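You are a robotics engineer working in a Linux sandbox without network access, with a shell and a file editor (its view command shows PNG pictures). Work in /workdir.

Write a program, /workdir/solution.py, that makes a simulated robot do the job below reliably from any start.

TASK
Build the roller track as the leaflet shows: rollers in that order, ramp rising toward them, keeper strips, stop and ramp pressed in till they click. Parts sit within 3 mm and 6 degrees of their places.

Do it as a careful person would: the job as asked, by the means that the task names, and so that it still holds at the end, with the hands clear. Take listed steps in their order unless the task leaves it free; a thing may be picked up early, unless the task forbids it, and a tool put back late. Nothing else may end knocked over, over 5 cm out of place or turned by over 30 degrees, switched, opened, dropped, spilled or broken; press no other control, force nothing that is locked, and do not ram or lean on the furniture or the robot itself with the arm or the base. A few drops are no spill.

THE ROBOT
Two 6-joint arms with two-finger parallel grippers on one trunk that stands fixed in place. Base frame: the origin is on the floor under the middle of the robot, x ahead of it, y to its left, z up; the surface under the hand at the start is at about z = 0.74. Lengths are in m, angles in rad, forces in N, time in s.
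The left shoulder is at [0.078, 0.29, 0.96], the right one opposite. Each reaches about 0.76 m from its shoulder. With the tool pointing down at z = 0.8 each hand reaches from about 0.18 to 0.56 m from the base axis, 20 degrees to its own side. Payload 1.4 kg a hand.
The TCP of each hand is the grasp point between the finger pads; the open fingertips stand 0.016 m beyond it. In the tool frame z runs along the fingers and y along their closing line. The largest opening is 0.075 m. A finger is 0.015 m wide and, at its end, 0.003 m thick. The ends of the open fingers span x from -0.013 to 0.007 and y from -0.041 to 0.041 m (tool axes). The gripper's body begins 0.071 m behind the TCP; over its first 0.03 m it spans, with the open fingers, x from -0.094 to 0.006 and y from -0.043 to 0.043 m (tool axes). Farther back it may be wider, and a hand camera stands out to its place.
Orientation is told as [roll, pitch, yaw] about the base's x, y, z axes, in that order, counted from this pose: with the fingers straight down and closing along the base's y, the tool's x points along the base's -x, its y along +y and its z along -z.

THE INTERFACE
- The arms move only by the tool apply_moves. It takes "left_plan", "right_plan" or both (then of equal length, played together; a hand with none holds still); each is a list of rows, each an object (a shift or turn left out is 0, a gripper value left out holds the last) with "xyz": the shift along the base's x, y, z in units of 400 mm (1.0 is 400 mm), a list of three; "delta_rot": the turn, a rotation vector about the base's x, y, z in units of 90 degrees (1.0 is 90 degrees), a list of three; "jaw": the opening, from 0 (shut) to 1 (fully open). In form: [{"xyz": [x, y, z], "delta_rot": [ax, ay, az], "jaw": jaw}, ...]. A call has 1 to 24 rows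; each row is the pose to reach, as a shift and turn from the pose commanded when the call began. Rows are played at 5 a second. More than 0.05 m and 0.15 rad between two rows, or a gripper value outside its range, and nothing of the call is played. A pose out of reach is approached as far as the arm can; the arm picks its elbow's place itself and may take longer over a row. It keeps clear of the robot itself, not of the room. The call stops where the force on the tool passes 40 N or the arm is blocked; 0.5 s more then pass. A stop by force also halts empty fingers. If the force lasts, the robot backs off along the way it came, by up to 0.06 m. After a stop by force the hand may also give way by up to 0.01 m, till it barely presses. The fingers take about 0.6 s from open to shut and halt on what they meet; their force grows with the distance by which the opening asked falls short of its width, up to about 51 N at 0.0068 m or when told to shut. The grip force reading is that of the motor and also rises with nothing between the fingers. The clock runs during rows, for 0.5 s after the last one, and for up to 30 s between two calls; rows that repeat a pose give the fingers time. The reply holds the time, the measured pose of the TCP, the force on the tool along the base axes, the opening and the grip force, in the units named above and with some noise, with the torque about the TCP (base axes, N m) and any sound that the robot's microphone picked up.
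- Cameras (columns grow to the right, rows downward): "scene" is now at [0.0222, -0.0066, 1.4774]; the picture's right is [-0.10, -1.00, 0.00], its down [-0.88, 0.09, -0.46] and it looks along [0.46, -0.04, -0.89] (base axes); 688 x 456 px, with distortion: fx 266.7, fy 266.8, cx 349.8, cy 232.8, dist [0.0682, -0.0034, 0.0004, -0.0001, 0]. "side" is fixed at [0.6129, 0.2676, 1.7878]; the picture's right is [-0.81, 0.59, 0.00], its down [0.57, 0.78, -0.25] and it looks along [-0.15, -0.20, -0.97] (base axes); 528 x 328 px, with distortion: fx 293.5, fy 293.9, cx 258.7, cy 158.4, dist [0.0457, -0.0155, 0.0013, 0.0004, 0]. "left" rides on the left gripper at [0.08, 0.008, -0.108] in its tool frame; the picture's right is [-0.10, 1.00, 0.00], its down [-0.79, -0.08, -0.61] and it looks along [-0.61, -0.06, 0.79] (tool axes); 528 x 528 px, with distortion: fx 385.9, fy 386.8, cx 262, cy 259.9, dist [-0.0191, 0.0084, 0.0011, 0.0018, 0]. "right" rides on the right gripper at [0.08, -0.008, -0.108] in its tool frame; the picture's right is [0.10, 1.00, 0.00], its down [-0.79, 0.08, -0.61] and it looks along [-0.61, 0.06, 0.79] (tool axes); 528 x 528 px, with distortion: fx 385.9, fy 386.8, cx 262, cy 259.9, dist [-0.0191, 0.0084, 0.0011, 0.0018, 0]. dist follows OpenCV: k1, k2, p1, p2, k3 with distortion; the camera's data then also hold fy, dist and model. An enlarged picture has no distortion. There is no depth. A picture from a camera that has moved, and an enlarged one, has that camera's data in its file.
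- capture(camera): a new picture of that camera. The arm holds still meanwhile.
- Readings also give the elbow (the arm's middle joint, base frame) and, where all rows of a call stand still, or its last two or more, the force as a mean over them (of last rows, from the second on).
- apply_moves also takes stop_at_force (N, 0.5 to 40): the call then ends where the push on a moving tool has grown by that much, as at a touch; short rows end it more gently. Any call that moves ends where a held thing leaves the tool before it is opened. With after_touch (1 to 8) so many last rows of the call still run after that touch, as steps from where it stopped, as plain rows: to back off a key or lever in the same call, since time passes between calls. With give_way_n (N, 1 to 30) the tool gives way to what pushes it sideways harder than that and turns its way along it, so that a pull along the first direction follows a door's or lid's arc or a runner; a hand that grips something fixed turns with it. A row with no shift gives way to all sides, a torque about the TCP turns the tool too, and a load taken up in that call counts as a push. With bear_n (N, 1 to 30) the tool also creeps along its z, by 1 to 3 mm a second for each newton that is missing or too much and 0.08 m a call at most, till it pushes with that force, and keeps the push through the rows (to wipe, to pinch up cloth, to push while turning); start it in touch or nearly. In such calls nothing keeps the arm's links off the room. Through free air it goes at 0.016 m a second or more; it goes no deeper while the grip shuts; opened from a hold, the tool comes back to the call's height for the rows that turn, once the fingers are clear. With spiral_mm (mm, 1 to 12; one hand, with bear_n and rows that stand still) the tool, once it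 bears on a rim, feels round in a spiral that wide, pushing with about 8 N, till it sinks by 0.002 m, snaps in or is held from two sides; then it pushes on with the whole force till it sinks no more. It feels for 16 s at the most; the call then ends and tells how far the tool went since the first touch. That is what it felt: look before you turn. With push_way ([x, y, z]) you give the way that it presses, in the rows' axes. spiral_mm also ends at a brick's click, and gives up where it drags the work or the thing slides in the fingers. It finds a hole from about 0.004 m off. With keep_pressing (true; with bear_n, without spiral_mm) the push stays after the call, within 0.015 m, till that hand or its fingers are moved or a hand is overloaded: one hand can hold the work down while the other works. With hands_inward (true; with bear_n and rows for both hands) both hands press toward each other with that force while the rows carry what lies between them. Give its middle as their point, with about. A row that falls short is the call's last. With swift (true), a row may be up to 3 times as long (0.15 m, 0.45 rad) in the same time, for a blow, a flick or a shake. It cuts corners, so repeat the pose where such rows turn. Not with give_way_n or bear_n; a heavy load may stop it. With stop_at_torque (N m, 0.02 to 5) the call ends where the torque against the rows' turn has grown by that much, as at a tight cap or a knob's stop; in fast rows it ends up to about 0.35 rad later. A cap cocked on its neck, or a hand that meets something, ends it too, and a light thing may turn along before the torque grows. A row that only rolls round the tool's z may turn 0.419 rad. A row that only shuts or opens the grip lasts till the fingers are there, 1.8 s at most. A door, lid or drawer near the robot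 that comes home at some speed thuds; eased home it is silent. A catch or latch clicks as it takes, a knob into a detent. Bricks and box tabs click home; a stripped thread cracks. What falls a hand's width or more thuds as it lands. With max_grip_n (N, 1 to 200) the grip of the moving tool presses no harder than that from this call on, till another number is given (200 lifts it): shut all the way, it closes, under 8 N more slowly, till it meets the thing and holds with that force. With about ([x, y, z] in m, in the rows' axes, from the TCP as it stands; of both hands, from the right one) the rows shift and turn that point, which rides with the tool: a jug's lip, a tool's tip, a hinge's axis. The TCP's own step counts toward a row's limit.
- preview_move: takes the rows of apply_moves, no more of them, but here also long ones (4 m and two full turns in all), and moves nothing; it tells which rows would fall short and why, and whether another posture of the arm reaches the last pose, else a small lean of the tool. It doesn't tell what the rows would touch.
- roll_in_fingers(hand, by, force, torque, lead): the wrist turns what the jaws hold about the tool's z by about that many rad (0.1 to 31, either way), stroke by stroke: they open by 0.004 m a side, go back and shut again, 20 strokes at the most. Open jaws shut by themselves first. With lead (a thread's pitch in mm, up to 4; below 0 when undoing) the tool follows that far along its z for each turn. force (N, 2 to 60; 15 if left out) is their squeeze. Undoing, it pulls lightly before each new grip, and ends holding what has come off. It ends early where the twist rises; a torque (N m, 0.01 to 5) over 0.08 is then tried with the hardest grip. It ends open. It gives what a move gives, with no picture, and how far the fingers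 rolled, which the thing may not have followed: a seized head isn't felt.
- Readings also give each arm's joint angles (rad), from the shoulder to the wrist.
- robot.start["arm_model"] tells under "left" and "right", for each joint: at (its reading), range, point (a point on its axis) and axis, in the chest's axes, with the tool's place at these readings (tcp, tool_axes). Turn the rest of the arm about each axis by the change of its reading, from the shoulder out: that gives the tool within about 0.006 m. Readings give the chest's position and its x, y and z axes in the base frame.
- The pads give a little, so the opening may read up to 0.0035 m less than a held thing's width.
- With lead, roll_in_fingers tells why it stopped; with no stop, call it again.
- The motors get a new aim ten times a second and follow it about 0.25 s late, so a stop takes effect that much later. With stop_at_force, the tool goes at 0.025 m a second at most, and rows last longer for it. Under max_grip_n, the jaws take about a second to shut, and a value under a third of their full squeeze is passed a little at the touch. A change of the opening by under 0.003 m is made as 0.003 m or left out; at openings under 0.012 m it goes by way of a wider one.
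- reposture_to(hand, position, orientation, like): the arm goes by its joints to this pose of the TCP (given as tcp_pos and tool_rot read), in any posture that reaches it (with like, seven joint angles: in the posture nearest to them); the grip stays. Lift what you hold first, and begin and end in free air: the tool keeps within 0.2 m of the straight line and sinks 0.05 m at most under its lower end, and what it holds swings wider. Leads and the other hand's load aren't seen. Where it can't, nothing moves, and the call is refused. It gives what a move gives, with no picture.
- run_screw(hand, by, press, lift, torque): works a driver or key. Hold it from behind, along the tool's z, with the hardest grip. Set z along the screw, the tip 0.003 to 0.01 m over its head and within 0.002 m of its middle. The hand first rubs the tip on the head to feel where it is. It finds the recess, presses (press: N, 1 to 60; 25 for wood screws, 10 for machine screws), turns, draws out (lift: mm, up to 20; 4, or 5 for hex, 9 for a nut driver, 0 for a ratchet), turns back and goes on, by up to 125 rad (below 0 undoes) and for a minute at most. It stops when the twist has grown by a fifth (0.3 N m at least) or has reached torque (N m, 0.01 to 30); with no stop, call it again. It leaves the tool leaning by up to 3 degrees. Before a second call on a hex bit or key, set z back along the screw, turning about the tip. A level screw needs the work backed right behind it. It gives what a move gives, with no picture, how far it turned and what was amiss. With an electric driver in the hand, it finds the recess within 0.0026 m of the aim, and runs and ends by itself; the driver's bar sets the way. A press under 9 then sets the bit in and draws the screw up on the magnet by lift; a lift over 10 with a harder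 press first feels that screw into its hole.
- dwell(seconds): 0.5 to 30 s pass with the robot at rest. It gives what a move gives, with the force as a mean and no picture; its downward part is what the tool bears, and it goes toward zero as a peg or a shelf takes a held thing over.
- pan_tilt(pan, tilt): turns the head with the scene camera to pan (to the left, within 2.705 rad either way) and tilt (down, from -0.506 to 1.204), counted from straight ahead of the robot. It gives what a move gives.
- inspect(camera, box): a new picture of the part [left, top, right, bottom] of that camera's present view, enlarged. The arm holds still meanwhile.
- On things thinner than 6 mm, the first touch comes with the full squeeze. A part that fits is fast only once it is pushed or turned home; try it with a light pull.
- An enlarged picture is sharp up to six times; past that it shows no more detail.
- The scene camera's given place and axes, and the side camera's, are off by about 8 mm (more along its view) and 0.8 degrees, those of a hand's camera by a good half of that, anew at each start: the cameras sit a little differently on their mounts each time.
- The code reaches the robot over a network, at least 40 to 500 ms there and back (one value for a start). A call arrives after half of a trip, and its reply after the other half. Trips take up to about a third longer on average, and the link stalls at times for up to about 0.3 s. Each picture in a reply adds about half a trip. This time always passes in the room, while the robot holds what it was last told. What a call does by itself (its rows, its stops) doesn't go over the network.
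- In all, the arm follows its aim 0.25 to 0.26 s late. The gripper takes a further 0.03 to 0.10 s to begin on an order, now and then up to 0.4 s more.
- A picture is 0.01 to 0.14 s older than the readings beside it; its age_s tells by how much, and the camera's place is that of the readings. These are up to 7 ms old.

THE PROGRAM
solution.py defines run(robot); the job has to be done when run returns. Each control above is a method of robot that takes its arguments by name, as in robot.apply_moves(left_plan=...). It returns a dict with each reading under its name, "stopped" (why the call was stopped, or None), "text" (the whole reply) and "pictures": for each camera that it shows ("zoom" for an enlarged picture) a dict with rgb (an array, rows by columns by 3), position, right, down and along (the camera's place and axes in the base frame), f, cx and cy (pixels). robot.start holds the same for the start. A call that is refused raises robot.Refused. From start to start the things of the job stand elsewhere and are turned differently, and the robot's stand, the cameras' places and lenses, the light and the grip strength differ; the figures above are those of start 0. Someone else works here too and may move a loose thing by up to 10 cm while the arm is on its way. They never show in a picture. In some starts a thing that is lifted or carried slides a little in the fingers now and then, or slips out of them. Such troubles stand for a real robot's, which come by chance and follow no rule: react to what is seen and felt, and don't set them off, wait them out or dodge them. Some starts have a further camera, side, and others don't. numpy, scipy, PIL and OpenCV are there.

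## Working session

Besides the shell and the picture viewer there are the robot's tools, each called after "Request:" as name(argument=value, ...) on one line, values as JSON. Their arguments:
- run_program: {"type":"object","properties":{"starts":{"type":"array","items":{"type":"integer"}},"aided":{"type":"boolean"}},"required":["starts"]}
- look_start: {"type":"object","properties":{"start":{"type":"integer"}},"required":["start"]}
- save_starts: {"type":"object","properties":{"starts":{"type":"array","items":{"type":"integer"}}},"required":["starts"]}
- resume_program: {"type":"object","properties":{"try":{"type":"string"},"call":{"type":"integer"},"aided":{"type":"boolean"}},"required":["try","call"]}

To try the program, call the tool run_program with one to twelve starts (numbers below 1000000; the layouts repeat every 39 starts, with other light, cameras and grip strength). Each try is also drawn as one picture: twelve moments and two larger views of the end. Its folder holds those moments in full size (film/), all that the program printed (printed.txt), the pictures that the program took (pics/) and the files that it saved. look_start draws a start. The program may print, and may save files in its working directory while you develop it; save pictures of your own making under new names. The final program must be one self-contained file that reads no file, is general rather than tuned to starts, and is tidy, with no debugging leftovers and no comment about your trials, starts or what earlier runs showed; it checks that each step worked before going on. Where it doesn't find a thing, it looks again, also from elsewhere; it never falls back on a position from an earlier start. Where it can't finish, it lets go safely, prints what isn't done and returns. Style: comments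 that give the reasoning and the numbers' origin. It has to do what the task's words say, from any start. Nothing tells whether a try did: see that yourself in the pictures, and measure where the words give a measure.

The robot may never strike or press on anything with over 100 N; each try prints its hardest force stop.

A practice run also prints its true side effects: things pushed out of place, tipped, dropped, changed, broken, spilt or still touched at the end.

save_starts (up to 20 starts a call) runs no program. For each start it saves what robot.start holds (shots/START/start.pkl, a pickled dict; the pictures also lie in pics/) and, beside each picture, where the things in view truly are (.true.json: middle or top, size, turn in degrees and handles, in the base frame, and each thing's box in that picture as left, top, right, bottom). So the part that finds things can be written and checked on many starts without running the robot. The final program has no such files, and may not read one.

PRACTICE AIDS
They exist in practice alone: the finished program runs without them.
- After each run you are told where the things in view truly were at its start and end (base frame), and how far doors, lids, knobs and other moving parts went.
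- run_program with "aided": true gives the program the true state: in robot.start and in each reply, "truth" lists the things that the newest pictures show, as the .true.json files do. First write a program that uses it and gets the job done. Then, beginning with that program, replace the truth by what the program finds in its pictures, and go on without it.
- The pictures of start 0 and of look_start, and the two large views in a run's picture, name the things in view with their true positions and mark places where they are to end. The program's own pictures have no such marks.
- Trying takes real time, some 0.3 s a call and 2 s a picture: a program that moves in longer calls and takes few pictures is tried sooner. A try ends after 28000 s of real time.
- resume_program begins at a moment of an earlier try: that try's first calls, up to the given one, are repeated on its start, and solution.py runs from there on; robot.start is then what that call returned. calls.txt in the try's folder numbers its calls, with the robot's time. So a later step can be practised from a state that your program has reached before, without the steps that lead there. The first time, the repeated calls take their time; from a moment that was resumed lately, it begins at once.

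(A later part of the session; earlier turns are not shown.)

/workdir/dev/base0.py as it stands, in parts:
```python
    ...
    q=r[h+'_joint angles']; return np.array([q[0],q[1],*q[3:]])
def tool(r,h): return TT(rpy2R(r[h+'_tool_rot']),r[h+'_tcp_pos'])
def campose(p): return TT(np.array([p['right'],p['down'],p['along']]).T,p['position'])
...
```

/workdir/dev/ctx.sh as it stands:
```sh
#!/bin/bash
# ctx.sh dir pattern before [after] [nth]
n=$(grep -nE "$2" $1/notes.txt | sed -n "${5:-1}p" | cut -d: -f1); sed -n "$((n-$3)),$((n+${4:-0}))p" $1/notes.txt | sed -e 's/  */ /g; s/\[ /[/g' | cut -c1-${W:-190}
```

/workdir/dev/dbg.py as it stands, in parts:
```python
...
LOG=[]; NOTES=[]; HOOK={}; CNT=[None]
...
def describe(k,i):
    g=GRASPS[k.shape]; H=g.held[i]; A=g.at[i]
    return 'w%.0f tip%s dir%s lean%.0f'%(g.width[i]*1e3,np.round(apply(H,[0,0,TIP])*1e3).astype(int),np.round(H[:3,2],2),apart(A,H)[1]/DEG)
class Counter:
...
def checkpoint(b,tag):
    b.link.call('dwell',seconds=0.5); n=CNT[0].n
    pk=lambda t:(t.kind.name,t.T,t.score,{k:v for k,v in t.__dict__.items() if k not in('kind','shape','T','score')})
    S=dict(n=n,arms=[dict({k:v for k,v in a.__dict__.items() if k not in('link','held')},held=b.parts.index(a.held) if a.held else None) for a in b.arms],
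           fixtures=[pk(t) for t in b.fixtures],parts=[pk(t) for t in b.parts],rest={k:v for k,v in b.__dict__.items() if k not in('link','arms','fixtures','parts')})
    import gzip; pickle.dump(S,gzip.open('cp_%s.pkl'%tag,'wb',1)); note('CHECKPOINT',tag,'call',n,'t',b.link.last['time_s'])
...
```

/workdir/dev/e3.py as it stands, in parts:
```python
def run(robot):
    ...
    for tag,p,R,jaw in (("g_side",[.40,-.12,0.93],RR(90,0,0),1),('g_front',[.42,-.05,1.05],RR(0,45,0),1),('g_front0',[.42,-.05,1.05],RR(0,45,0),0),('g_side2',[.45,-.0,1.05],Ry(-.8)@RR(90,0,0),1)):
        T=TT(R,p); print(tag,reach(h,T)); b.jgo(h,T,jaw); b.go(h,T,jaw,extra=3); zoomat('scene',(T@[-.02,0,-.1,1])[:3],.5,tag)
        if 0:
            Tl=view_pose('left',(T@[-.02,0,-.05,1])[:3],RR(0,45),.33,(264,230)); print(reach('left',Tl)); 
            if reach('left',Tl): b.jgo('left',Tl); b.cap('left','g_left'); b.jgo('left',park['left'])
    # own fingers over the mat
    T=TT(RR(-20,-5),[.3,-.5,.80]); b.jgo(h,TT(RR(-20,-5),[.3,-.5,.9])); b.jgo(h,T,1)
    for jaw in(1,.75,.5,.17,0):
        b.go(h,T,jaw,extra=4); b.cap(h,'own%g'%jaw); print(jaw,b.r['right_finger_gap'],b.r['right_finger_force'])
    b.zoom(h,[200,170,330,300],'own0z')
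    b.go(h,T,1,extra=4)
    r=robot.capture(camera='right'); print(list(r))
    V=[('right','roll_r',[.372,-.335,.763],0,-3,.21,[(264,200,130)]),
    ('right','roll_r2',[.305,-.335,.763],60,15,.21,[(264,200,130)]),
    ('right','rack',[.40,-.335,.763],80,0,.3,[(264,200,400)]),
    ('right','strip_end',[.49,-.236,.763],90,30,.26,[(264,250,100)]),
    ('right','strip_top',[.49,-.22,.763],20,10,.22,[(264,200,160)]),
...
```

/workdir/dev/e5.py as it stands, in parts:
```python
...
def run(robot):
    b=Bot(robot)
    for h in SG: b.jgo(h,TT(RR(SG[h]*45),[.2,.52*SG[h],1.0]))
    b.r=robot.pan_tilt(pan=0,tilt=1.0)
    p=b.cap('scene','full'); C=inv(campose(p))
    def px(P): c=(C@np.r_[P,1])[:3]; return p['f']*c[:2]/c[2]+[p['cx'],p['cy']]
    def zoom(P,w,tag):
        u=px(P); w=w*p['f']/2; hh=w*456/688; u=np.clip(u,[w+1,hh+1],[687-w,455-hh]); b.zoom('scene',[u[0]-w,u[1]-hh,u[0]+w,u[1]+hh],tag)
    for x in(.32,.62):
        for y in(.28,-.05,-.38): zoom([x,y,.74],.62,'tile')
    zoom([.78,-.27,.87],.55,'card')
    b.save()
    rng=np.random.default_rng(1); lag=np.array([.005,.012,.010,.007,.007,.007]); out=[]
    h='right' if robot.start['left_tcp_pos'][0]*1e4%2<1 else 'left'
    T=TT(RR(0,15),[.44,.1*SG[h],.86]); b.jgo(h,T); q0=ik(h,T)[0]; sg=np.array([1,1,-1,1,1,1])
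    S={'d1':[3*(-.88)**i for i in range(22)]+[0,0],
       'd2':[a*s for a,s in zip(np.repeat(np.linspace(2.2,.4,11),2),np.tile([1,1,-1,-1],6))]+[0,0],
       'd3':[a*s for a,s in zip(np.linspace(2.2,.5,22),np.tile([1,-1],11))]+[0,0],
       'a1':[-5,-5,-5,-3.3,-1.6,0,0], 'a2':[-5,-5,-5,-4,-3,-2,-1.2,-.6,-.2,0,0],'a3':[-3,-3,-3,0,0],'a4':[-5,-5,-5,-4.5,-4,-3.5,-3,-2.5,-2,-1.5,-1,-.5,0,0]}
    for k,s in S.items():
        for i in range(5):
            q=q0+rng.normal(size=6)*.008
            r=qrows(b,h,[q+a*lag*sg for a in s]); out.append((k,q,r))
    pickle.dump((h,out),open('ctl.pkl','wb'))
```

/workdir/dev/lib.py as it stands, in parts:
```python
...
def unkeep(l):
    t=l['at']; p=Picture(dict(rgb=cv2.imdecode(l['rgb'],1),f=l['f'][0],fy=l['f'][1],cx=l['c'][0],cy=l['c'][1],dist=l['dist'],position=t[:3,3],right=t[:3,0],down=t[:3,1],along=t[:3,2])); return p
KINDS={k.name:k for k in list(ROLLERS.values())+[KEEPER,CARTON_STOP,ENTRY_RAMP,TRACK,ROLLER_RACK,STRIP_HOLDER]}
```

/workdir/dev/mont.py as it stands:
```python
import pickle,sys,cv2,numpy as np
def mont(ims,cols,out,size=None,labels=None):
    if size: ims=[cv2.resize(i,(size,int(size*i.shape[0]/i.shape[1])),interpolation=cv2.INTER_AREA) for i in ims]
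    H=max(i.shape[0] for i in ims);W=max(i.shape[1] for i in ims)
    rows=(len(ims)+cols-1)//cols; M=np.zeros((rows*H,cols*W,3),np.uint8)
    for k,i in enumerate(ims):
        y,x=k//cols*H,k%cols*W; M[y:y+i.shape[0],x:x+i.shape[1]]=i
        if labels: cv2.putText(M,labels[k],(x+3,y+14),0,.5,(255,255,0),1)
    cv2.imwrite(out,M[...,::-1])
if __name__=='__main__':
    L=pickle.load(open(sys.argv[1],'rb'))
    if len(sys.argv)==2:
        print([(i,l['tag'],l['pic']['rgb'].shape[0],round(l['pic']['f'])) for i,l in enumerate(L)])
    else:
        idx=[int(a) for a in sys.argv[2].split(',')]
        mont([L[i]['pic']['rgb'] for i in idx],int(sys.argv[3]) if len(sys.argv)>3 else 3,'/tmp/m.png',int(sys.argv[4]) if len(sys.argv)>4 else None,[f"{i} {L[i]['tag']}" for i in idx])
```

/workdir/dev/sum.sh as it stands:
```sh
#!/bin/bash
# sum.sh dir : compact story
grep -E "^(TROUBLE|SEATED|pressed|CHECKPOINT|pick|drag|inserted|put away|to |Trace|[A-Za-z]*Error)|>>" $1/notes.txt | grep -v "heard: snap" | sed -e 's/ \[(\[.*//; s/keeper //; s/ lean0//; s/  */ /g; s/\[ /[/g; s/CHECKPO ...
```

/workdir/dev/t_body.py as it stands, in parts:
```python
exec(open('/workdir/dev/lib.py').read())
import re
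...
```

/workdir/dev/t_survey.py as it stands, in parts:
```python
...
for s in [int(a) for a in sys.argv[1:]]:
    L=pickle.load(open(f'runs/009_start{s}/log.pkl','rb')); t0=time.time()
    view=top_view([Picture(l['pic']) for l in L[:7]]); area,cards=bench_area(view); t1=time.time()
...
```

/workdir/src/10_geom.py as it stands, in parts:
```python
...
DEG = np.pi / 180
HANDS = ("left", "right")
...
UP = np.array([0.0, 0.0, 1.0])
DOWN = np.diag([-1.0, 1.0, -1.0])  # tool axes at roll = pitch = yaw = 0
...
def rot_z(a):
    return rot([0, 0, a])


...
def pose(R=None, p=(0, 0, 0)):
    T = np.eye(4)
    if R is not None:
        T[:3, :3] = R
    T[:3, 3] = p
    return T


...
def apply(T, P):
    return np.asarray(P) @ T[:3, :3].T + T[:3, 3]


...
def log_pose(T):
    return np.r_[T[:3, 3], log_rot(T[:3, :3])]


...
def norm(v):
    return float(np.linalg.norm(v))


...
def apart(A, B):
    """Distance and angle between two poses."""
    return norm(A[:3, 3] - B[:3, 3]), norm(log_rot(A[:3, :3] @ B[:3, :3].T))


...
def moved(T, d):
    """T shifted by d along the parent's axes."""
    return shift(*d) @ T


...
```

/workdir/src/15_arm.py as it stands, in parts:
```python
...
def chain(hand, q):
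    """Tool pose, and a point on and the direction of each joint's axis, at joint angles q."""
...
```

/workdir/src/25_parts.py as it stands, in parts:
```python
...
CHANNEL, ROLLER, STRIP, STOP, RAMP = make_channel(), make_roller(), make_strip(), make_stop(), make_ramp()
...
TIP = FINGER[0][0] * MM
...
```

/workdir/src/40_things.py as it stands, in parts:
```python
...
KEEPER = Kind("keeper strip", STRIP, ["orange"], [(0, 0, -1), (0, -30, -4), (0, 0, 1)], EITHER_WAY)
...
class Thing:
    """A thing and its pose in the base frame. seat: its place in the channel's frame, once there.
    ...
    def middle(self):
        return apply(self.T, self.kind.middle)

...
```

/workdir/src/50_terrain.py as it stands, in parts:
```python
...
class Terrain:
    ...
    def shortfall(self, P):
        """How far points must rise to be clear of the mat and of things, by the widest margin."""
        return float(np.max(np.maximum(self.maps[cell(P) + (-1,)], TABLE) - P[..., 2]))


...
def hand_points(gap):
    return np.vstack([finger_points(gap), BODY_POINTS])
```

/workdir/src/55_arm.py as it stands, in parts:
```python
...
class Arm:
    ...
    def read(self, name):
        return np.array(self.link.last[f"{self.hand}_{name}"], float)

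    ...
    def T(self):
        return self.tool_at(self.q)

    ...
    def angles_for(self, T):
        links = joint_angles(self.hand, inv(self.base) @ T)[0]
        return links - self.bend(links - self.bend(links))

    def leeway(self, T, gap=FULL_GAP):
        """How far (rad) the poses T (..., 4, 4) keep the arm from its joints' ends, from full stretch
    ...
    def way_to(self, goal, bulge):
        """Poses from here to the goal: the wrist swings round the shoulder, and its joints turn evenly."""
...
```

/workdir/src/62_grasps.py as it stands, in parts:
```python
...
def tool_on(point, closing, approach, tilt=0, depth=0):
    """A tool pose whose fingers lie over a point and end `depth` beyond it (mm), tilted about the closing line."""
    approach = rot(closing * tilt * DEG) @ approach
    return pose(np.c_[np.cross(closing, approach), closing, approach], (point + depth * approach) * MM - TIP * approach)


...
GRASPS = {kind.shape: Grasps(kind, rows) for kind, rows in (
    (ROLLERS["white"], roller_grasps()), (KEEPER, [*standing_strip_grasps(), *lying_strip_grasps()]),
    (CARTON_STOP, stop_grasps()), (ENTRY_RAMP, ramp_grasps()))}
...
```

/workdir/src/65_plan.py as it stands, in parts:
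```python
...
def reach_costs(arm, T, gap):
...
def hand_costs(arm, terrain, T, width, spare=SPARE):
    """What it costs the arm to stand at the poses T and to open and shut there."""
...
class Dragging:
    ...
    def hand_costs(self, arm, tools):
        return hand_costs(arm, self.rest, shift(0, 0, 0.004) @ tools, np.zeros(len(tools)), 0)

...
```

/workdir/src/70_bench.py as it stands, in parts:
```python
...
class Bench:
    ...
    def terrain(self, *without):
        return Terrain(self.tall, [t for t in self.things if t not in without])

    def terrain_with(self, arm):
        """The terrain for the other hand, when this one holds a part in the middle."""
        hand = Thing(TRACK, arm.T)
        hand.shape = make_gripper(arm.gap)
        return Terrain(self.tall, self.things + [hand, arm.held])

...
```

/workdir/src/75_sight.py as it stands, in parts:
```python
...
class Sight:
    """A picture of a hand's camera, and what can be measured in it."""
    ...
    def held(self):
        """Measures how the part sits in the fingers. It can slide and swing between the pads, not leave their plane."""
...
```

View /tmp/m.png

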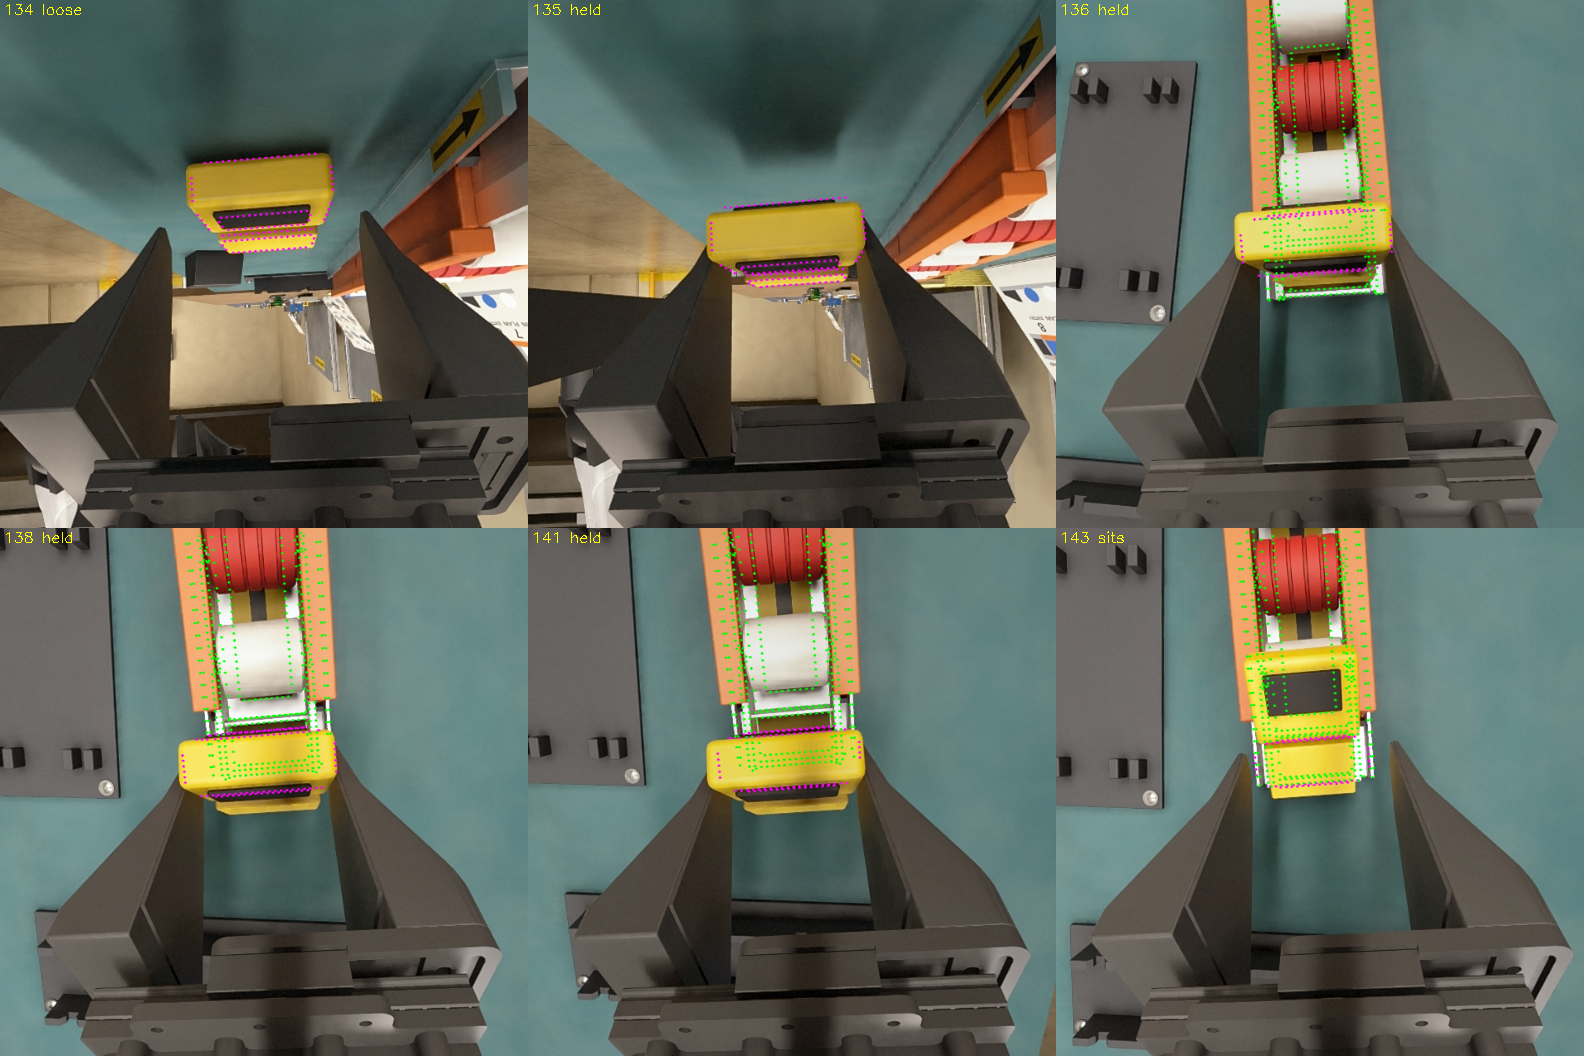

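```bash
cd /workdir; cat src/30_vision.py
```

```text
# ---------------------------------------------------------------- pictures

BINS = 8  # edge directions told apart in the coarse search
MAT_RGB = np.array([0.6, 0.94, 1.0])  # the mat's colour in a light that makes the white rollers grey


class Picture:
    """One picture with its camera: projection, and maps of where edges lie."""

    def __init__(self, data):
        self.rgb = data["rgb"]
        self.size = np.array(self.rgb.shape[1::-1])
        self.f = np.array([data["f"], data.get("fy", data["f"])], float)
        self.c = np.array([data["cx"], data["cy"]], float)
        self.dist = None if data.get("dist") is None else np.array(data["dist"], float)
        axes = np.array([data["right"], data["down"], data["along"]]).T
        self.at = pose(Rotation.from_matrix(axes).as_matrix(), data["position"])  # as it is believed to be
        # The root evens out contrast, so that black parts keep their edges.
        self.tone = cv2.GaussianBlur(np.sqrt(self.rgb.astype(np.float32) + 8), (0, 0), 0.8)
        self._nearest = self._grain = self._paints = None

    def project(self, P):
        xy = P[..., :2] / np.maximum(P[..., 2:], 1e-3)
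        if self.dist is not None:
            k1, k2, p1, p2, _ = self.dist
            x, y = xy[..., 0], xy[..., 1]
            r = np.minimum(x * x + y * y, 4.0)
            d = 1 + r * (k1 + r * k2)
            xy = np.stack([x * d + 2 * p1 * x * y + p2 * (r + 2 * x * x),
                           y * d + p1 * (r + 2 * y * y) + 2 * p2 * x * y], -1)
        return xy * self.f + self.c

    def rays(self, u):
        xy = (np.asarray(u, float).reshape(-1, 2) - self.c) / self.f
        if self.dist is not None:
            xy = cv2.undistortPoints(xy[:, None], np.eye(3), self.dist)[:, 0]
        return np.c_[xy, np.ones(len(xy))]

    def inside(self, u, border=0):
        return np.all((u >= border) & (u <= self.size - 1 - border), axis=-1)

    def pixels(self, P):
        """Where points of the base frame show."""
        return self.project(apply(inv(self.at), P))

    def ground(self, u, z):
        """The points at height z that the pixels u show."""
        ray = self.rays(u) @ self.at[:3, :3].T
        return self.at[:3, 3] + ray * (z - self.at[2, 3]) / ray[:, 2:]

    def paint(self, name):
        """Mask of one of the colours on the bench; the limits lie midway between their hues."""
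        if self._paints is None:
            rgb = cv2.GaussianBlur(self.rgb, (0, 0), 1.0).astype(np.float32)
            h, s, v = cv2.split(cv2.cvtColor(rgb, cv2.COLOR_RGB2HSV))
            mat = (h > 130) & (h < 210) & (s > 0.17) & (s < 0.6) & (v > 40)
            # The mat is the same in every light, so it serves to take out colour cast and exposure.
            gain = MAT_RGB / (np.median(rgb[mat], axis=0) if mat.mean() > 0.01 else 100 * MAT_RGB)
            blown = rgb.min(2) > 225
            h, s, v = cv2.split(cv2.cvtColor(rgb * gain.astype(np.float32), cv2.COLOR_RGB2HSV))
            h = (h + 40) % 360 - 40
            green = (h > 155) & (h < 208) & (s > 0.25) & ~blown
            vivid = (s > 0.4) & (v > 0.35)
            self._paints = {
                "mat": green & (v > 0.42), "red": vivid & (h < 8), "orange": vivid & (h >= 8) & (h < 36),
                "yellow": vivid & (h >= 36) & (h < 80), "blue": vivid & (h > 208) & (h < 245),
                "white": ~green & (s < 0.33) & (v > 1.1), "shaded white": ~green & (s < 0.33) & (v > 0.72),
                "black": (v < 0.42) | (~green & ~vivid & (v <= 1.1))}
        return self._paints[name]

    def slopes(self):
        return [cv2.Sobel(self.tone, cv2.CV_32F, *d, scale=1 / 8) for d in ((1, 0), (0, 1))]

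    @property
    def grain(self):
        """The slope that noise and the mat's mottle give; an edge must stand out of it."""
        if self._grain is None:
            gx, gy = self.slopes()
            self._grain = max(0.035, float(np.percentile(np.sqrt((gx * gx + gy * gy).sum(2))[::3, ::3], 40)))
        return self._grain

    def nearest_edges(self):
        """For each direction and pixel, the nearest edge pixel of about that direction."""
        if self._nearest is None:
            gx, gy = self.slopes()
            xx, xy, yy = (gx * gx).sum(2), (gx * gy).sum(2), (gy * gy).sum(2)
            angle = 0.5 * np.arctan2(2 * xy, xx - yy)
            strength = np.sqrt(xx + yy)
            gain = 60 / self.grain
            dx, dy = [np.clip(strength * gain * f(angle), -3e4, 3e4).astype(np.int16) for f in (np.cos, np.sin)]
            edge = cv2.Canny(dx, dy, 130, 240, L2gradient=True) > 0
            self._nearest = np.full((BINS,) + edge.shape + (2,), -999, np.int16)
            for b in range(BINS):
                mask = edge & (np.abs(np.sin(angle - b * np.pi / BINS)) < 0.36)
                if mask.any():
                    label = cv2.distanceTransformWithLabels((~mask).astype(np.uint8), cv2.DIST_L2, 3,
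                                                            labelType=cv2.DIST_LABEL_PIXEL)[1]
                    self._nearest[b] = np.argwhere(mask)[:, ::-1].astype(np.int16)[label - 1]
        return self._nearest

    def edge_offsets(self, u, n, reach):
        """How far along the normals n the best edge lies from the pixels u (nan: none)."""
        s = np.arange(-reach - 1.5, reach + 1.51, 0.5)
        along = np.c_[n[:, 1], -n[:, 0]]
        profile = 0
        for k in (-1.5, 0, 1.5):
            m = (u[:, None] + n[:, None] * s[:, None] + along[:, None] * k).astype(np.float32)
            profile = profile + cv2.remap(self.tone, m[..., 0], m[..., 1], cv2.INTER_LINEAR,
                                          borderMode=cv2.BORDER_REPLICATE) / 3
        g = np.linalg.norm(profile[:, 3:] - profile[:, :-3], axis=2) / 1.5
        s = (s[3:] + s[:-3]) / 2
        mid = g[:, 1:-1]
        peak = (mid >= g[:, 2:]) & (mid > g[:, :-2]) & (mid > 1.8 * self.grain)
        merit = peak * np.minimum(mid / self.grain, 10) * np.exp(-(s[1:-1] / (0.7 * reach)) ** 2)
        j = merit.argmax(1) + 1
        i = np.arange(len(j))
        bend = np.minimum(g[i, j - 1] - 2 * g[i, j] + g[i, j + 1], -1e-6)
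        return np.where(merit.max(1) > 0, s[j] + 0.25 * (g[i, j - 1] - g[i, j + 1]) / bend, np.nan)


def outline(pic, shape, T, hiders=(), step=5.0):
    """Points on the edges that show of a shape at T: places, edge directions, weights, outward directions.

    T and the poses of the hiders (shape, pose, margin) are in the camera's frame.
    """
    eye = inv(T)[:3, 3]
    E = shape.edges
    a, d = E[:, :3], E[:, 3:6] - E[:, :3]
    sight = eye - a - d / 2
    span = np.linalg.norm(np.cross(d, unit(sight)), axis=1) / np.linalg.norm(sight, axis=1) * pic.f[0] / step
    count = np.clip(np.round(span), span > 0.4, 200).astype(int)
    i = np.repeat(np.arange(len(E)), count)
    t = (np.arange(len(i)) - np.repeat(np.cumsum(count) - count, count) + 0.75) / (count[i] + 0.5)
    P, D, E = a[i] + d[i] * t[:, None], unit(d)[i], E[i]
    n1, n2, radius = E[:, 6:9], E[:, 9:12], E[:, 12:13]
    sight = unit(eye - P)
    front1, front2 = [np.einsum("ij,ij->i", n, sight) >= 0 for n in (n1, n2)]
    out = unit(np.cross(D, sight))
    out *= np.sign(np.einsum("ij,ij->i", out, n1 + n2))[:, None]
    rim = front1 != front2
    P = P + radius * np.where(rim[:, None], out, unit(n1 + n2))
    # A rounded edge is tested where the sharp corner of its solid is.
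    probe = P + radius * unit(n1 + n2) * 0.75
    w = np.where(rim, E[:, 13], E[:, 14] * front1)
    C = apply(T, P)
    keep = (w > 0) & (C[:, 2] > 0.03) & pic.inside(pic.project(C), 3)
    keep[keep] = ~shape.hides(probe[keep], eye, -0.15 * MM)
    for other, at, margin in hiders:
        back = inv(at)
        keep[keep] = ~other.hides(apply(back, C[keep]), back[:3, 3], margin)
    return P[keep], D[keep], w[keep], (out * rim[:, None])[keep]


def linearise(pic, P, D, T):
    """Pixels, edge normals, and how a small motion in the shape's frame shifts the edges."""
    C = apply(T, P)
    u = pic.project(C)
    flow = np.stack([(pic.project(C + T[:3, k] * 1e-5) - u) / 1e-5 for k in range(3)], -1)
    t = unit(np.einsum("ijk,ik->ij", flow, D))
    n = np.c_[-t[:, 1], t[:, 0]]
    push = np.einsum("ij,ijk->ik", n, flow)
    return u, n, np.c_[push, np.cross(P, push)]


class Fit:
    """T: pose in the camera's frame. info: what the picture tells of a motion in the shape's
    frame. share: the part of the outline that lies on edges. seen: the outline's length, px."""

    def __init__(self, T, info=None, share=0.0, seen=0.0, strain=0.0):
        self.T, self.share, self.seen, self.strain = T, share, seen, strain
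        self.info = np.zeros((6, 6)) if info is None else info


def search(pic, shape, T, spread, hiders, keep):
    """Coarse search round T: the best few distinct values of xi, for poses T * motion(spread @ xi)."""
    P, D, w, _ = outline(pic, shape, T, hiders, 4.0)
    if len(P) < 12:
        return []
    rng = np.random.default_rng(0)
    pick = rng.permutation(len(P))[:350]
    P, D, w = P[pick], D[pick], w[pick]
    u, n, J = linearise(pic, P, D, T)
    J = J @ spread
    sway = float(np.sqrt(np.mean((J * J).sum(1))))
    if sway < 1.0:
        return [np.zeros(spread.shape[1])]
    bins = np.round(np.arctan2(n[:, 1], n[:, 0]) / np.pi * BINS).astype(int) % BINS
    nearest = pic.nearest_edges()
    P32, top = P.astype(np.float32), pic.size - 1

    def misses(xi, m=len(P)):
        v = xi @ spread.T
        R = (T[:3, :3] @ Rotation.from_rotvec(v[:, 3:]).as_matrix()).astype(np.float32)
        u = pic.project(P32[:m] @ R.transpose(0, 2, 1) + apply(T, v[:, :3])[:, None].astype(np.float32))
        at = np.clip(u + 0.5, 0, top).astype(int)
        return nearest[bins[:m], at[..., 1], at[..., 0]] - u

    def merit(xi, width, m=len(P)):
        miss = (misses(xi, m) ** 2).sum(2)
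        return np.exp(-miss / (2 * width ** 2)) @ w[:m] / w[:m].sum() - 0.002 * (xi * xi).sum(1)

    k = spread.shape[1]
    xi = rng.normal(size=(int(np.clip(12 * sway ** 2, 60, 4000)), k)) * 1.2
    xi[0] = 0
    width = float(np.clip(sway / 4, 1.5, 7))
    xi = xi[np.argsort(-merit(xi, width, min(len(P), 160)))[:int(np.clip(5 * sway, 12, 90))]]
    for width in np.geomspace(width, 1.0, 9):
        miss = misses(xi)
        weight = w / (1 + (miss * miss).sum(2) / width ** 2) ** 2 / (width ** 2 * len(P) / 60)
        JW = J.T * weight[:, None]
        pull = JW @ (miss * n).sum(2)[..., None] - xi[..., None]
        xi = xi + np.linalg.solve(JW @ J + np.eye(k), pull)[..., 0]
    best = []
    for x in xi[np.argsort(-merit(xi, 1.0))]:
        if all(np.sqrt(np.mean((J @ (x - y)) ** 2)) > 1.2 for y in best):
            best.append(x)
        if len(best) == keep:
            break
    return best


def refine(pic, shape, T0, spread, xi, hiders, reaches=(3.0, 2.0, 1.5)):
    """Pull the outline onto the edges next to it, to a fraction of a pixel."""
    P, D, w, out = outline(pic, shape, T0 @ motion(spread @ xi), hiders, 4.0)
    if len(P) < 12:
        return Fit(T0)
    # Neighbouring points err alike, so a whole outline counts as 40 independent ones at most.
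    trust = 1 / (0.3 ** 2 * max(1.0, w.sum() / 40))
    # Blur makes a thing look a little fatter or thinner; that must not be taken for distance.
    x = np.r_[xi, 0]
    for reach in reaches:
        u, n, J = linearise(pic, P, D, T0 @ motion(spread @ x[:-1]))
        A = np.c_[J @ spread, 0.3 * np.sign((J[:, :3] * out).sum(1))]
        miss = pic.edge_offsets(u, n, reach) - A[:, -1] * x[-1]
        found = np.isfinite(miss)
        miss, step = np.nan_to_num(miss), np.zeros(len(x))
        for _ in range(3):
            weight = found * w * trust / (1 + ((miss - A @ step) / (0.4 * reach)) ** 2)
            step = np.linalg.solve((A.T * weight) @ A + np.eye(len(x)), (A.T * weight) @ miss - x)
        x = x + step
    share = (found * w * np.exp(-0.5 * ((miss - A @ step) / 0.7) ** 2)).sum() / w.sum()
    fat = (J.T * weight) @ A[:, -1]
    info = (J.T * weight) @ J - np.outer(fat, fat) / (1 + weight @ A[:, -1] ** 2)
    return Fit(T0 @ motion(spread @ x[:-1]), info, share, 4.0 * w.sum(), float(x @ x))


def fit_shape(pic, shape, T, spread, hiders=(), keep=3):
    """The pose near T that best explains the picture.

    spread (6 x k) holds the standard motions, in the shape's frame, by which T may be off.
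    """
    fits = [refine(pic, shape, T, spread, xi, hiders) for xi in search(pic, shape, T, spread, hiders, keep)]
    return max(fits, key=lambda f: f.share - 0.002 * f.strain, default=Fit(T))
```

```bash
cd /workdir; for s in 8 12 16 22 24; do echo "== $s"; dev/sum.sh runs/030_start$s 125 | grep -v ">>" | grep -v "^SEATED.*roller\|^pressed True\|^CP" | awk '{a[NR]=$0} END{for(i=1;i<=NR;i++) if(a[i] !~ /^pick (white|red|blue)/ || a[i+1] ~ /TROUBLE/) if (a[i] !~ /^SEATED/ && (a[i] !~ /^(pick strip|to )/ || a[i+1] ~ /TROUBLE/)) print a[i]}'; done | sed 's/; the commanded pose.*//'
```

```text
== 8
to right w13 tip[0 0 30] dir[0.17 0. -0.98]
TROUBLE no way within reach
pick stop right cost 7.8 [0.244 -0.067 0.752] w43 tip[7 0 12] dir[1. -0. -0.]
inserted 3
pick ramp left cost 9.6 [0.233 0.185 0.755] w43 tip[-6 0 12] dir[-0.97 0. 0.26]
inserted 1
== 12
inserted 1
pick red roller left cost 1.5 [0.492 0.011 0.765] w40 tip[4 0 11] dir[-0.34 0. -0.94]
TROUBLE the fingers missed the red roller
put away white roller [0.36 0.15 0.781] 0.1
TROUBLE no way on for the white roller
      4 TROUBLE no way within reach
inserted 6
drag stop right [0.68 -0.013 0.774] [0.68 0.3 -0.67] [0. -0.1 0. ]
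drag stop right [0.682 -0.107 0.778] [0.61 0.2 -0.77] [0.017 -0.042 0. ]
pick stop right cost 13.0 [0.705 -0.141 0.755] w43 tip[5 0 17] dir[0.71 -0. 0.71]
pick stop right cost 13.2 [0.712 -0.137 0.752] w43 tip[5 0 17] dir[0.71 -0. 0.71]
TROUBLE no way to take the stop
pick stop right cost 16.0 [0.709 -0.138 0.752] w43 tip[5 0 17] dir[0.71 -0. 0.71]
put away stop [0.36 -0.6 0.796] 0.1
TROUBLE no way on for the stop
pick stop right cost 9.2 [0.352 -0.589 0.752] w50 tip[7 0 50] dir[1. -0. -0.]
pick stop right cost 6.0 [0.358 -0.183 0.75 ] w50 tip[6 0 56] dir[0.87 -0. -0.5 ]
TROUBLE the stop doesn't go in
pick stop right cost 0.0 [0.356 -0.029 0.774] w21 tip[0 0 49] dir[0. 0. -1.]
pick ramp right cost 7.9 [0.368 0.069 0.755] w43 tip[-6 0 16] dir[-0.97 0. -0.26]
== 16
put away red roller [0.36 -0.6 0.78] 0.1
TROUBLE no way on for the red roller
put away red roller [0.36 -0.6 0.78] 0.1
TROUBLE no way on for the red roller
inserted 1
put away white roller [0.36 -0.6 0.78] 0.1
TROUBLE no way on for the white roller
put away white roller [0.36 -0.6 0.779] 0.1
TROUBLE no way on for the white roller
to left w13 tip[52 0 30] dir[-0.5 0. -0.87]
TROUBLE no way within reach
to left w13 tip[-52 0 30] dir[-0.17 0. -0.98]
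TROUBLE no way within reach
put away strip [0.36 -0.54 0.793] 0.1
to left w13 tip[0 0 30] dir[-0.17 0. -0.98]
TROUBLE no way within reach
to left w13 tip[0 0 30] dir[-0.17 0. -0.98]
TROUBLE no way within reach
put away strip [0.36 -0.57 0.804] 0.1
pressed False 4.3
pressed False 0.8
pressed False 6.1
TROUBLE the strip doesn't click
pick stop right cost 12.5 [0.229 -0.402 0.752] w50 tip[6 0 54] dir[0.87 -0. 0.5 ]
pick stop right cost 4.5 [0.329 -0.504 0.754] w50 tip[5 0 45] dir[0.71 -0. -0.71]
pick ramp right cost 8.6 [0.292 0.013 0.755] w43 tip[-6 0 18] dir[-1. 0. -0.]
inserted 7
== 22
inserted 1
inserted 1
to right w13 tip[0 0 30] dir[0. 0. -1.]
TROUBLE no way within reach
pick stop right cost 9.0 [0.315 -0.289 0.752] w43 tip[7 0 12] dir[1. -0. -0.]
TROUBLE the fingers missed the stop
pick stop right cost 8.9 [0.316 -0.29 0.751] w50 tip[7 0 52] dir[0.97 -0. 0.26]
pick ramp left cost 7.9 [0.306 0.194 0.755] w43 tip[-6 0 16] dir[-0.97 0. -0.26]
== 24
put away red roller [0.36 -0.6 0.78] 0.1
TROUBLE no way on for the red roller
put away white roller [0.36 -0.6 0.78] 0.1
TROUBLE no way on for the white roller
pick white roller right cost 0.5 [0.364 -0.595 0.758] w40 tip[0 0 10] dir[0. 0. -1.]
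TROUBLE the white roller is not where it was
pick strip right cost 3.7 [0.591 -0.081 0.763] w13 tip[0 0 32] dir[0.17 -0. -0.98] lean10
TROUBLE the strip doesn't go in
to right w13 tip[0 0 30] dir[0.17 0. -0.98]
TROUBLE no way within reach
pick strip left cost 13.4 [0.636 0.26 0.748] w8 tip[0 1 34] dir[-0.26 -0.74 -0.62]
TROUBLE the fingers missed the strip
pressed False 4.5
pressed False 6.1
pressed False 1.8
TROUBLE the strip doesn't click
to left w13 tip[0 0 30] dir[0. 0. -1.]
TROUBLE the strip doesn't go in
put away strip [0.36 0.33 0.809] 0.1
drag strip left [0.66 0.077 0.762] [0.47 -0.18 -0.87] [-0.07 -0. 0. ]
inserted 1
pick stop right cost 9.0 [0.54 -0.195 0.751] w43 tip[7 0 14] dir[0.97 -0. 0.26]
pick ramp left cost 9.2 [0.357 0.145 0.755] w43 tip[-6 0 12] dir[-0.97 0. 0.26]
inserted 1
```

```bash
cd /workdir; cat dev/lib.py | head -60; for s in 8 22 12 24; do dev/ctx.sh runs/030_start$s "no way within" 7 3 1 | cut -c1-120; echo; done
```

```text
import glob,pickle,sys,json
sys.path.insert(0,'/workdir/dev')
for _f in sorted(glob.glob('/workdir/src/*.py')): exec(compile(open(_f).read(),_f,'exec'))
from mont import mont
np.set_printoptions(precision=4,suppress=True,linewidth=170)
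def overlay(pic,items,hiders=(),scale=1,gam=1.,step=5):
    im=cv2.resize((255*(pic.rgb/255.)**gam).astype(np.uint8),None,fx=scale,fy=scale,interpolation=cv2.INTER_CUBIC)
    for k,(sh,T) in enumerate(items):
        P,D,w,_=outline(pic,sh,T,hiders,step/scale)
        for u in pic.project(apply(T,P)):
            u=(u+.5)*scale-.5; cv2.circle(im,(int(round(u[0]*8)),int(round(u[1]*8))),5,[(255,0,255),(0,255,0),(0,255,255)][k%3],-1,cv2.LINE_AA,3)
    return im
def loadpic(f):
    p=json.load(open(f+'.json')); p['rgb']=cv2.imread(f+'.png')[...,::-1].copy(); return p
def lastrun(s): return sorted(glob.glob(f'/workdir/runs/*_start{s}'))[-1]
def unkeep(l):
    t=l['at']; p=Picture(dict(rgb=cv2.imdecode(l['rgb'],1),f=l['f'][0],fy=l['f'][1],cx=l['c'][0],cy=l['c'][1],dist=l['dist'],position=t[:3,3],right=t[:3,0],down=t[:3,1],along=t[:3,2])); return p
KINDS={k.name:k for k in list(ROLLERS.values())+[KEEPER,CARTON_STOP,ENTRY_RAMP,TRACK,ROLLER_RACK,STRIP_HOLDER]}
 held 0.76 gap 37.0 [0.2 -0.1 0.2 0.3 0.4 -1.4]
 #77 held call 481
next air cost 7.1 [0.31 0.01 0.874]
to right w13 tip[0 0 30] dir[0.17 0. -0.98] lean0
 settle left 0 [2.2 -3.1 4.7] 0.98
 held 0.78 gap 37.0 [-1.1 0. 0.6 -0.6 0.2 0.2]
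 #78 held call 487
TROUBLE no way within reach
 channel again [0.7 0.7 0.51 0.48] [0.1 -1.2 0. 0. 0. -0.3]
 review [('blu*', 0.69), ('red*', 0.92), ('red*', 0.92), ('whi*', 0.83), ('whi*', 0.84), ('whi*', 0.71), ('whi*', 0.84),
 #79 view call 499

 held 0.73 gap 7.0 [-3. 0.5 -1.3 4.8 -0.8 2. ]
 #83 held call 534
next air cost 7.0 [0.313 0.006 0.87 ]
to right w13 tip[0 0 30] dir[0. 0. -1.] lean0
 settle left 0 [2.9 -3. 6.9] 1.50
 held 0.64 gap 7.0 [0. -0.2 -0. -0.1 -0.4 -0.3]
 #84 held call 540
TROUBLE no way within reach
 channel again [0.76 0.76 0.58 0.58] [0.1 -0.8 0. 0. 0. -0. ]
 review [('blu*', 0.95), ('red*', 0.95), ('red*', 0.83), ('whi*', 0.81), ('whi*', 0.7), ('whi*', 0.73), ('whi*', 0.82), 
 #85 view call 552

 sink 4 [0.6 -0.2 3.8] [0.5 -0.2 0.9]
 sink 0 [0.2 -0.2 2.2] [0. -1. 2.8]
inserted 0
 sits keeper strip [0.74 0.4 ] [0.4 0.2 1.6 0.7 -0.2 -0. ]
 #91 sits call 580
SEATED keeper strip t 1199 [([0.512, -0.064, 0.763], -95.0, 0)] [([0.493, 0.042, 0.756], 85.0, 0)]
press keeper strip left 1000.0
TROUBLE no way within reach
 channel again [0.81 0.81 0.6 0.6 ] [-0.3 -1.1 0. 0. 0. -0.1]
 review [('blu*', 0.78), ('red*', 0.74), ('red*', 0.81), ('whi*', 0.71), ('whi*', 0.76), ('whi*', 0.64), ('whi*', 0.73),
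 #92 view call 591

 held 0.86 gap 36.7 [-0.3 -0.2 1.2 -2.4 0.1 2.3]
 #84 held call 557
next air cost 6.9 [0.31 0.01 0.874]
to right w13 tip[0 0 30] dir[0.17 0. -0.98] lean0
 settle left 0 [2.5 -1.9 4. ] 1.06
 held 0.74 gap 36.5 [-0. -0.1 0.6 -1.3 -0.5 -0.8]
 #85 held call 563
TROUBLE no way within reach
 channel again [0.79 0.79 0.65 0.65] [0.2 0. 0. -0. 0. 0.2]
 review [('blu*', 0.73), ('red*', 0.76), ('red*', 0.72), ('whi*', 0.62), ('whi*', 0.61), ('whi*', 0.67), ('whi*', 0.72),
 #86 view call 574
```

```bash
cd /workdir; cat > dev/at.py <<'E'
# exec: at(dir,idx) -> bench as it was at that kept picture (offline)
exec(open('/workdir/dev/lib.py').read())
import gzip,functools
NOTES=[]; LOG=[{}]
def note(*a): NOTES.append(' '.join(str(x) for x in a))
def keep(*a,**k): pass
def mmdeg(T): return np.round(log_pose(T)*([1e3]*3+[1/DEG]*3),1)
def describe(k,i):
    g=GRASPS[k.shape]; H=g.held[i]; A=g.at[i]
    return 'w%.0f tip%s dir%s lean%.0f'%(g.width[i]*1e3,np.round(apply(H,[0,0,TIP])*1e3).astype(int),np.round(H[:3,2],2),apart(A,H)[1]/DEG)
class Fake:
    Refused=KeyError
    def __init__(s): s.start=dict(pickle.load(open('/workdir/shots/0/start.pkl','rb')))
FAKE=Fake()
@functools.lru_cache(2)
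def logof(d): return pickle.load(open(d+'/log.pkl','rb'))['log'],pickle.load(gzip.open(d+'/cp_cal.pkl','rb'))
def put(a,T,gap):
    R=chain(a.hand,a.angles_for(T))[0]; L=a.link.last=dict(a.link.last)
    L[a.hand+'_tcp_pos']=R[:3,3]; L[a.hand+'_tool_rot']=Rotation.from_matrix(R[:3,:3]@DOWN.T).as_euler('xyz'); L[a.hand+'_finger_gap']=gap; a.aim=R
def at(d,i):
    L,S=logof(d); l=L[i]; st=l['state']; b=Bench(FAKE); b.__dict__.update(S['rest'])
    b.fixtures=[Thing(KINDS[n],T) for n,T in st['fixtures']]; b.parts=[Thing(KINDS[n],T) for n,T,_ in st['parts']]
    for p,(_,_,s) in zip(b.parts,st['parts']): p.seat=s
    for a,d,s in zip(b.arms,S['arms'],st['arms']):
        a.fault=d['fault']; put(a,s['T'],s['gap']); a.held=None if s['held'] is None else b.parts[s['held']]; a.grip,a.meant,a.width=s['grip'],s['meant'],s['width']
    return b,l
def sight(b,l):
    a=b.arms[HANDS.index(l['hand'])]; p=unkeep(l); a.look=lambda rows=None:p
    return Sight(b,a)
E
cat > /tmp/t1.py <<'E'
exec(open('/workdir/dev/at.py').read())
for s,i,tilt in((8,78,(0.17,0,-.98)),(22,84,(0,0,-1)),(24,85,(0.17,0,-.98))):
    b,l=at('runs/030_start%d'%s,i); g=GRASPS[STRIP]; giver,taker=b.arms; part=giver.held
    c=[j for j in range(len(g.cost)) if g.square[j] and g.width[j]<.014 and norm(apply(g.held[j],[0,0,TIP])-[0,0,.0295])<.001 and norm(g.held[j][:3,2]-tilt)<.02]
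    j=max(c,key=lambda j:taker.leeway(part.T@g.at[j])); A=part.T@g.at[j]; goal=moved(A,-.12*A[:3,2]); ter=b.terrain_with(giver); gap=.037
    print(s,'leeway at',taker.leeway(A,gap),'goal',taker.leeway(goal,gap),goal[:3,3],goal[:3,2],goal[:3,0],np.round(taker.angles_for(goal),2))
    pts=hand_points(.075)[::2]
    for bulge in (0,.04,.13):
        way=taker.way_to(goal,bulge); h=np.array([max(0,ter.shortfall(apply(T,pts))+.015) for T in way])
        print(' raise',np.round(h*1e3).astype(int)); print(' leeway',np.round(taker.leeway(np.array([moved(T,x*UP) for T,x in zip(way,h)]),gap),2))
b,l=at('runs/030_start12',91); part=[p for p in b.parts if p.kind is KEEPER and norm(p.middle[:2]-[.512,-.064])<.02][0]
on=tool_on(39*UP,Y,-UP); turns=np.array([pose(rot_z(yaw)) for yaw in np.arange(4)*np.pi/2])
for a in b.arms: print(reach_costs(a,part.T@on@turns,0),hand_costs(a,b.terrain(part),part.T@on@turns,np.zeros(4),0))
print([(p.kind.name,np.round(p.middle,3)) for p in b.parts if not p.kind.round])
E
python3 /tmp/t1.py
```

```text
8 leeway at 0.06923144596527853 goal -0.3525301610720004 [0.4191 0.1977 0.786 ] [ 0.9649 -0.2081 -0.1604] [ 0.2062  0.9781 -0.0289] [ 1.22  1.32  1.12 -0.03  2.94  2.41]
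 raise [  0   0   0   0   0   0   0   0   0   0   0   0   0   0   0   0   0   0   0   0   0   0   0   0   0   0   7 132 178 195 256 256 271 274]
 leeway [ 0.12  0.18  0.24  0.3   0.36  0.42  0.48  0.53  0.59  0.65  0.7   0.76  0.81  0.86  0.91  0.9   0.86  0.82  0.78  0.74  0.66  0.58  0.51  0.43  0.35  0.27  0.19  0.12
  0.05 -0.03 -0.1  -0.18 -0.25 -0.33]
 raise [  0   0   0   0   0   0   0   0   0   0   0   0   0   0   0   0   0   0   0   0   0   0   0   0   0   0   0   0  83 139 163 181 210 243 265 274]
 leeway [ 0.12  0.15  0.19  0.24  0.28  0.33  0.37  0.42  0.46  0.51  0.55  0.59  0.64  0.68  0.72  0.77  0.81  0.8   0.79  0.78  0.75  0.68  0.6   0.53  0.46  0.38  0.31  0.24
  0.17  0.1   0.02 -0.05 -0.12 -0.19 -0.26 -0.33]
 raise [  0   0   0   0   0   0   0   0   0   0   0  44  70  72  27  33  34   0   9  48  75 120 159 171 174 176 179 181 183 122  13   0   0   0   0   0  94 108 115 187 228 245
 274]
 leeway [ 0.12  0.09  0.09  0.09  0.1   0.1   0.11  0.11  0.12  0.12  0.13 -0.14 -0.15 -0.15 -0.07 -0.09 -0.1  -0.05 -0.07 -0.14 -0.19 -0.28 -0.35 -0.37 -0.37 -0.36 -0.35 -0.34
 -0.33 -0.21 -0.08 -0.06 -0.05 -0.05 -0.04 -0.02 -0.05 -0.04 -0.1  -0.16 -0.21 -0.27 -0.33]
22 leeway at 0.38484604606532147 goal 0.3554175075556385 [0.4749 0.0721 0.7724] [ 0.9917  0.0937 -0.088 ] [ 0.0907 -0.9952 -0.0381] [ 1.08  1.31  1.59 -1.19  2.55 -1.38]
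 raise [  0   0   0   0   0   0   0   0   0   0   0   0   0   0   0   0   0   0   0   0   0   0   0   0   0   0   3   1  13  26  55 228 250 288]
 leeway [0.15 0.24 0.32 0.41 0.5  0.59 0.68 0.77 0.86 0.95 0.94 1.07 1.05 1.03 1.02 1.02 1.01 1.01 1.   0.97 0.94 0.91 0.88 0.85 0.82 0.79 0.73 0.66 0.63 0.59 0.6  0.63 0.6
 0.57]
 raise [  0   0   0   0   0   0   0   0   0   0   0   0   0   0   0   0   0   0   0   0   0   0   0   0   0   0   0   0   1  13  25 207 239 288]
 leeway [0.15 0.21 0.29 0.37 0.44 0.52 0.6  0.69 0.77 0.85 0.93 1.01 1.1  1.14 1.11 1.09 1.06 1.03 1.   0.97 0.94 0.91 0.88 0.85 0.82 0.79 0.77 0.74 0.71 0.67 0.62 0.63 0.6
 0.57]
 raise [  0   0   0   0   0   0   0   0   0   0   0   0   0   0   0   0   0   0   0   0   0   0   0   0   0   0   0   0   0   0   0   0   0   0   0 133 177 211 240 288]
 leeway [0.15 0.15 0.18 0.22 0.26 0.3  0.34 0.39 0.44 0.48 0.53 0.55 0.54 0.53 0.53 0.52 0.53 0.53 0.53 0.54 0.55 0.56 0.58 0.59 0.61 0.62 0.64 0.66 0.68 0.7  0.71 0.73 0.73
 0.71 0.69 0.66 0.64 0.62 0.59 0.57]
24 leeway at -0.5089746747737438 goal -0.6824136126928619 [0.1439 0.1597 0.8013] [ 0.9592 -0.212  -0.187 ] [ 0.2093  0.9773 -0.0341] [ 1.74  1.69  0.35  2.22  2.66 -2.09]
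 raise [  0   0   0   0   0   0   0   0   0   0   0   0   0   0   0   0   0   0   0   0   0   0   0  89 138 203 235 272 315 333 337 327 309 228   4]
 leeway [ 0.12  0.13  0.13  0.13  0.13  0.13  0.13  0.13  0.12  0.12  0.11  0.11  0.1   0.09  0.08  0.06  0.05  0.04  0.02 -0.   -0.02 -0.04 -0.07 -0.35 -0.54 -0.84 -1.07 -1.14
 -1.22 -1.25 -1.27 -1.26 -1.24 -1.11 -0.69]
 raise [  0   0   0   0   0   0   0   0   0   0   0   0   0   0   0   0   0   0   0   0   0   0   0  57 116 174 212 267 312 326 321 306 230   0   4]
 leeway [ 0.12  0.1   0.09  0.08  0.06  0.05  0.04  0.02  0.01 -0.   -0.02 -0.04 -0.05 -0.07 -0.09 -0.11 -0.13 -0.15 -0.17 -0.2  -0.22 -0.25 -0.27 -0.47 -0.74 -0.96 -1.04 -1.13
 -1.21 -1.24 -1.24 -1.23 -1.11 -0.68 -0.69]
 raise [  0   0   0   0   0   0   0   0   0   0   0   0   0   0   0   0   0   0   0   0   0   0   0   0   0   0   0  36 109 161 194 197 204 222 255 199 189   0   0   4]
 leeway [ 0.12  0.04 -0.01 -0.05 -0.1  -0.15 -0.2  -0.25 -0.31 -0.38 -0.47 -0.54 -0.55 -0.56 -0.57 -0.58 -0.58 -0.59 -0.6  -0.61 -0.62 -0.63 -0.64 -0.65 -0.65 -0.66 -0.67 -0.74
 -0.87 -0.96 -1.01 -1.03 -1.05 -1.08 -1.14 -1.06 -1.05 -0.71 -0.71 -0.69]
[1000. 1000. 1000. 1000.] [1000. 1000. 1000. 1000.]
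[1000. 1000. 1000. 1000.] [1000. 1000. 1000. 1000.]
[('keeper strip', array([ 0.507, -0.067,  0.762])), ('keeper strip', array([ 0.353, -0.093,  0.745])), ('keeper strip', array([0.469, 0.143, 0.762])), ('keeper strip', array([0.634, 0.18 , 0.763])), ('stop', array([ 0.692, -0.016,  0.752])), ('ramp', array([0.368, 0.069, 0.755]))]
```

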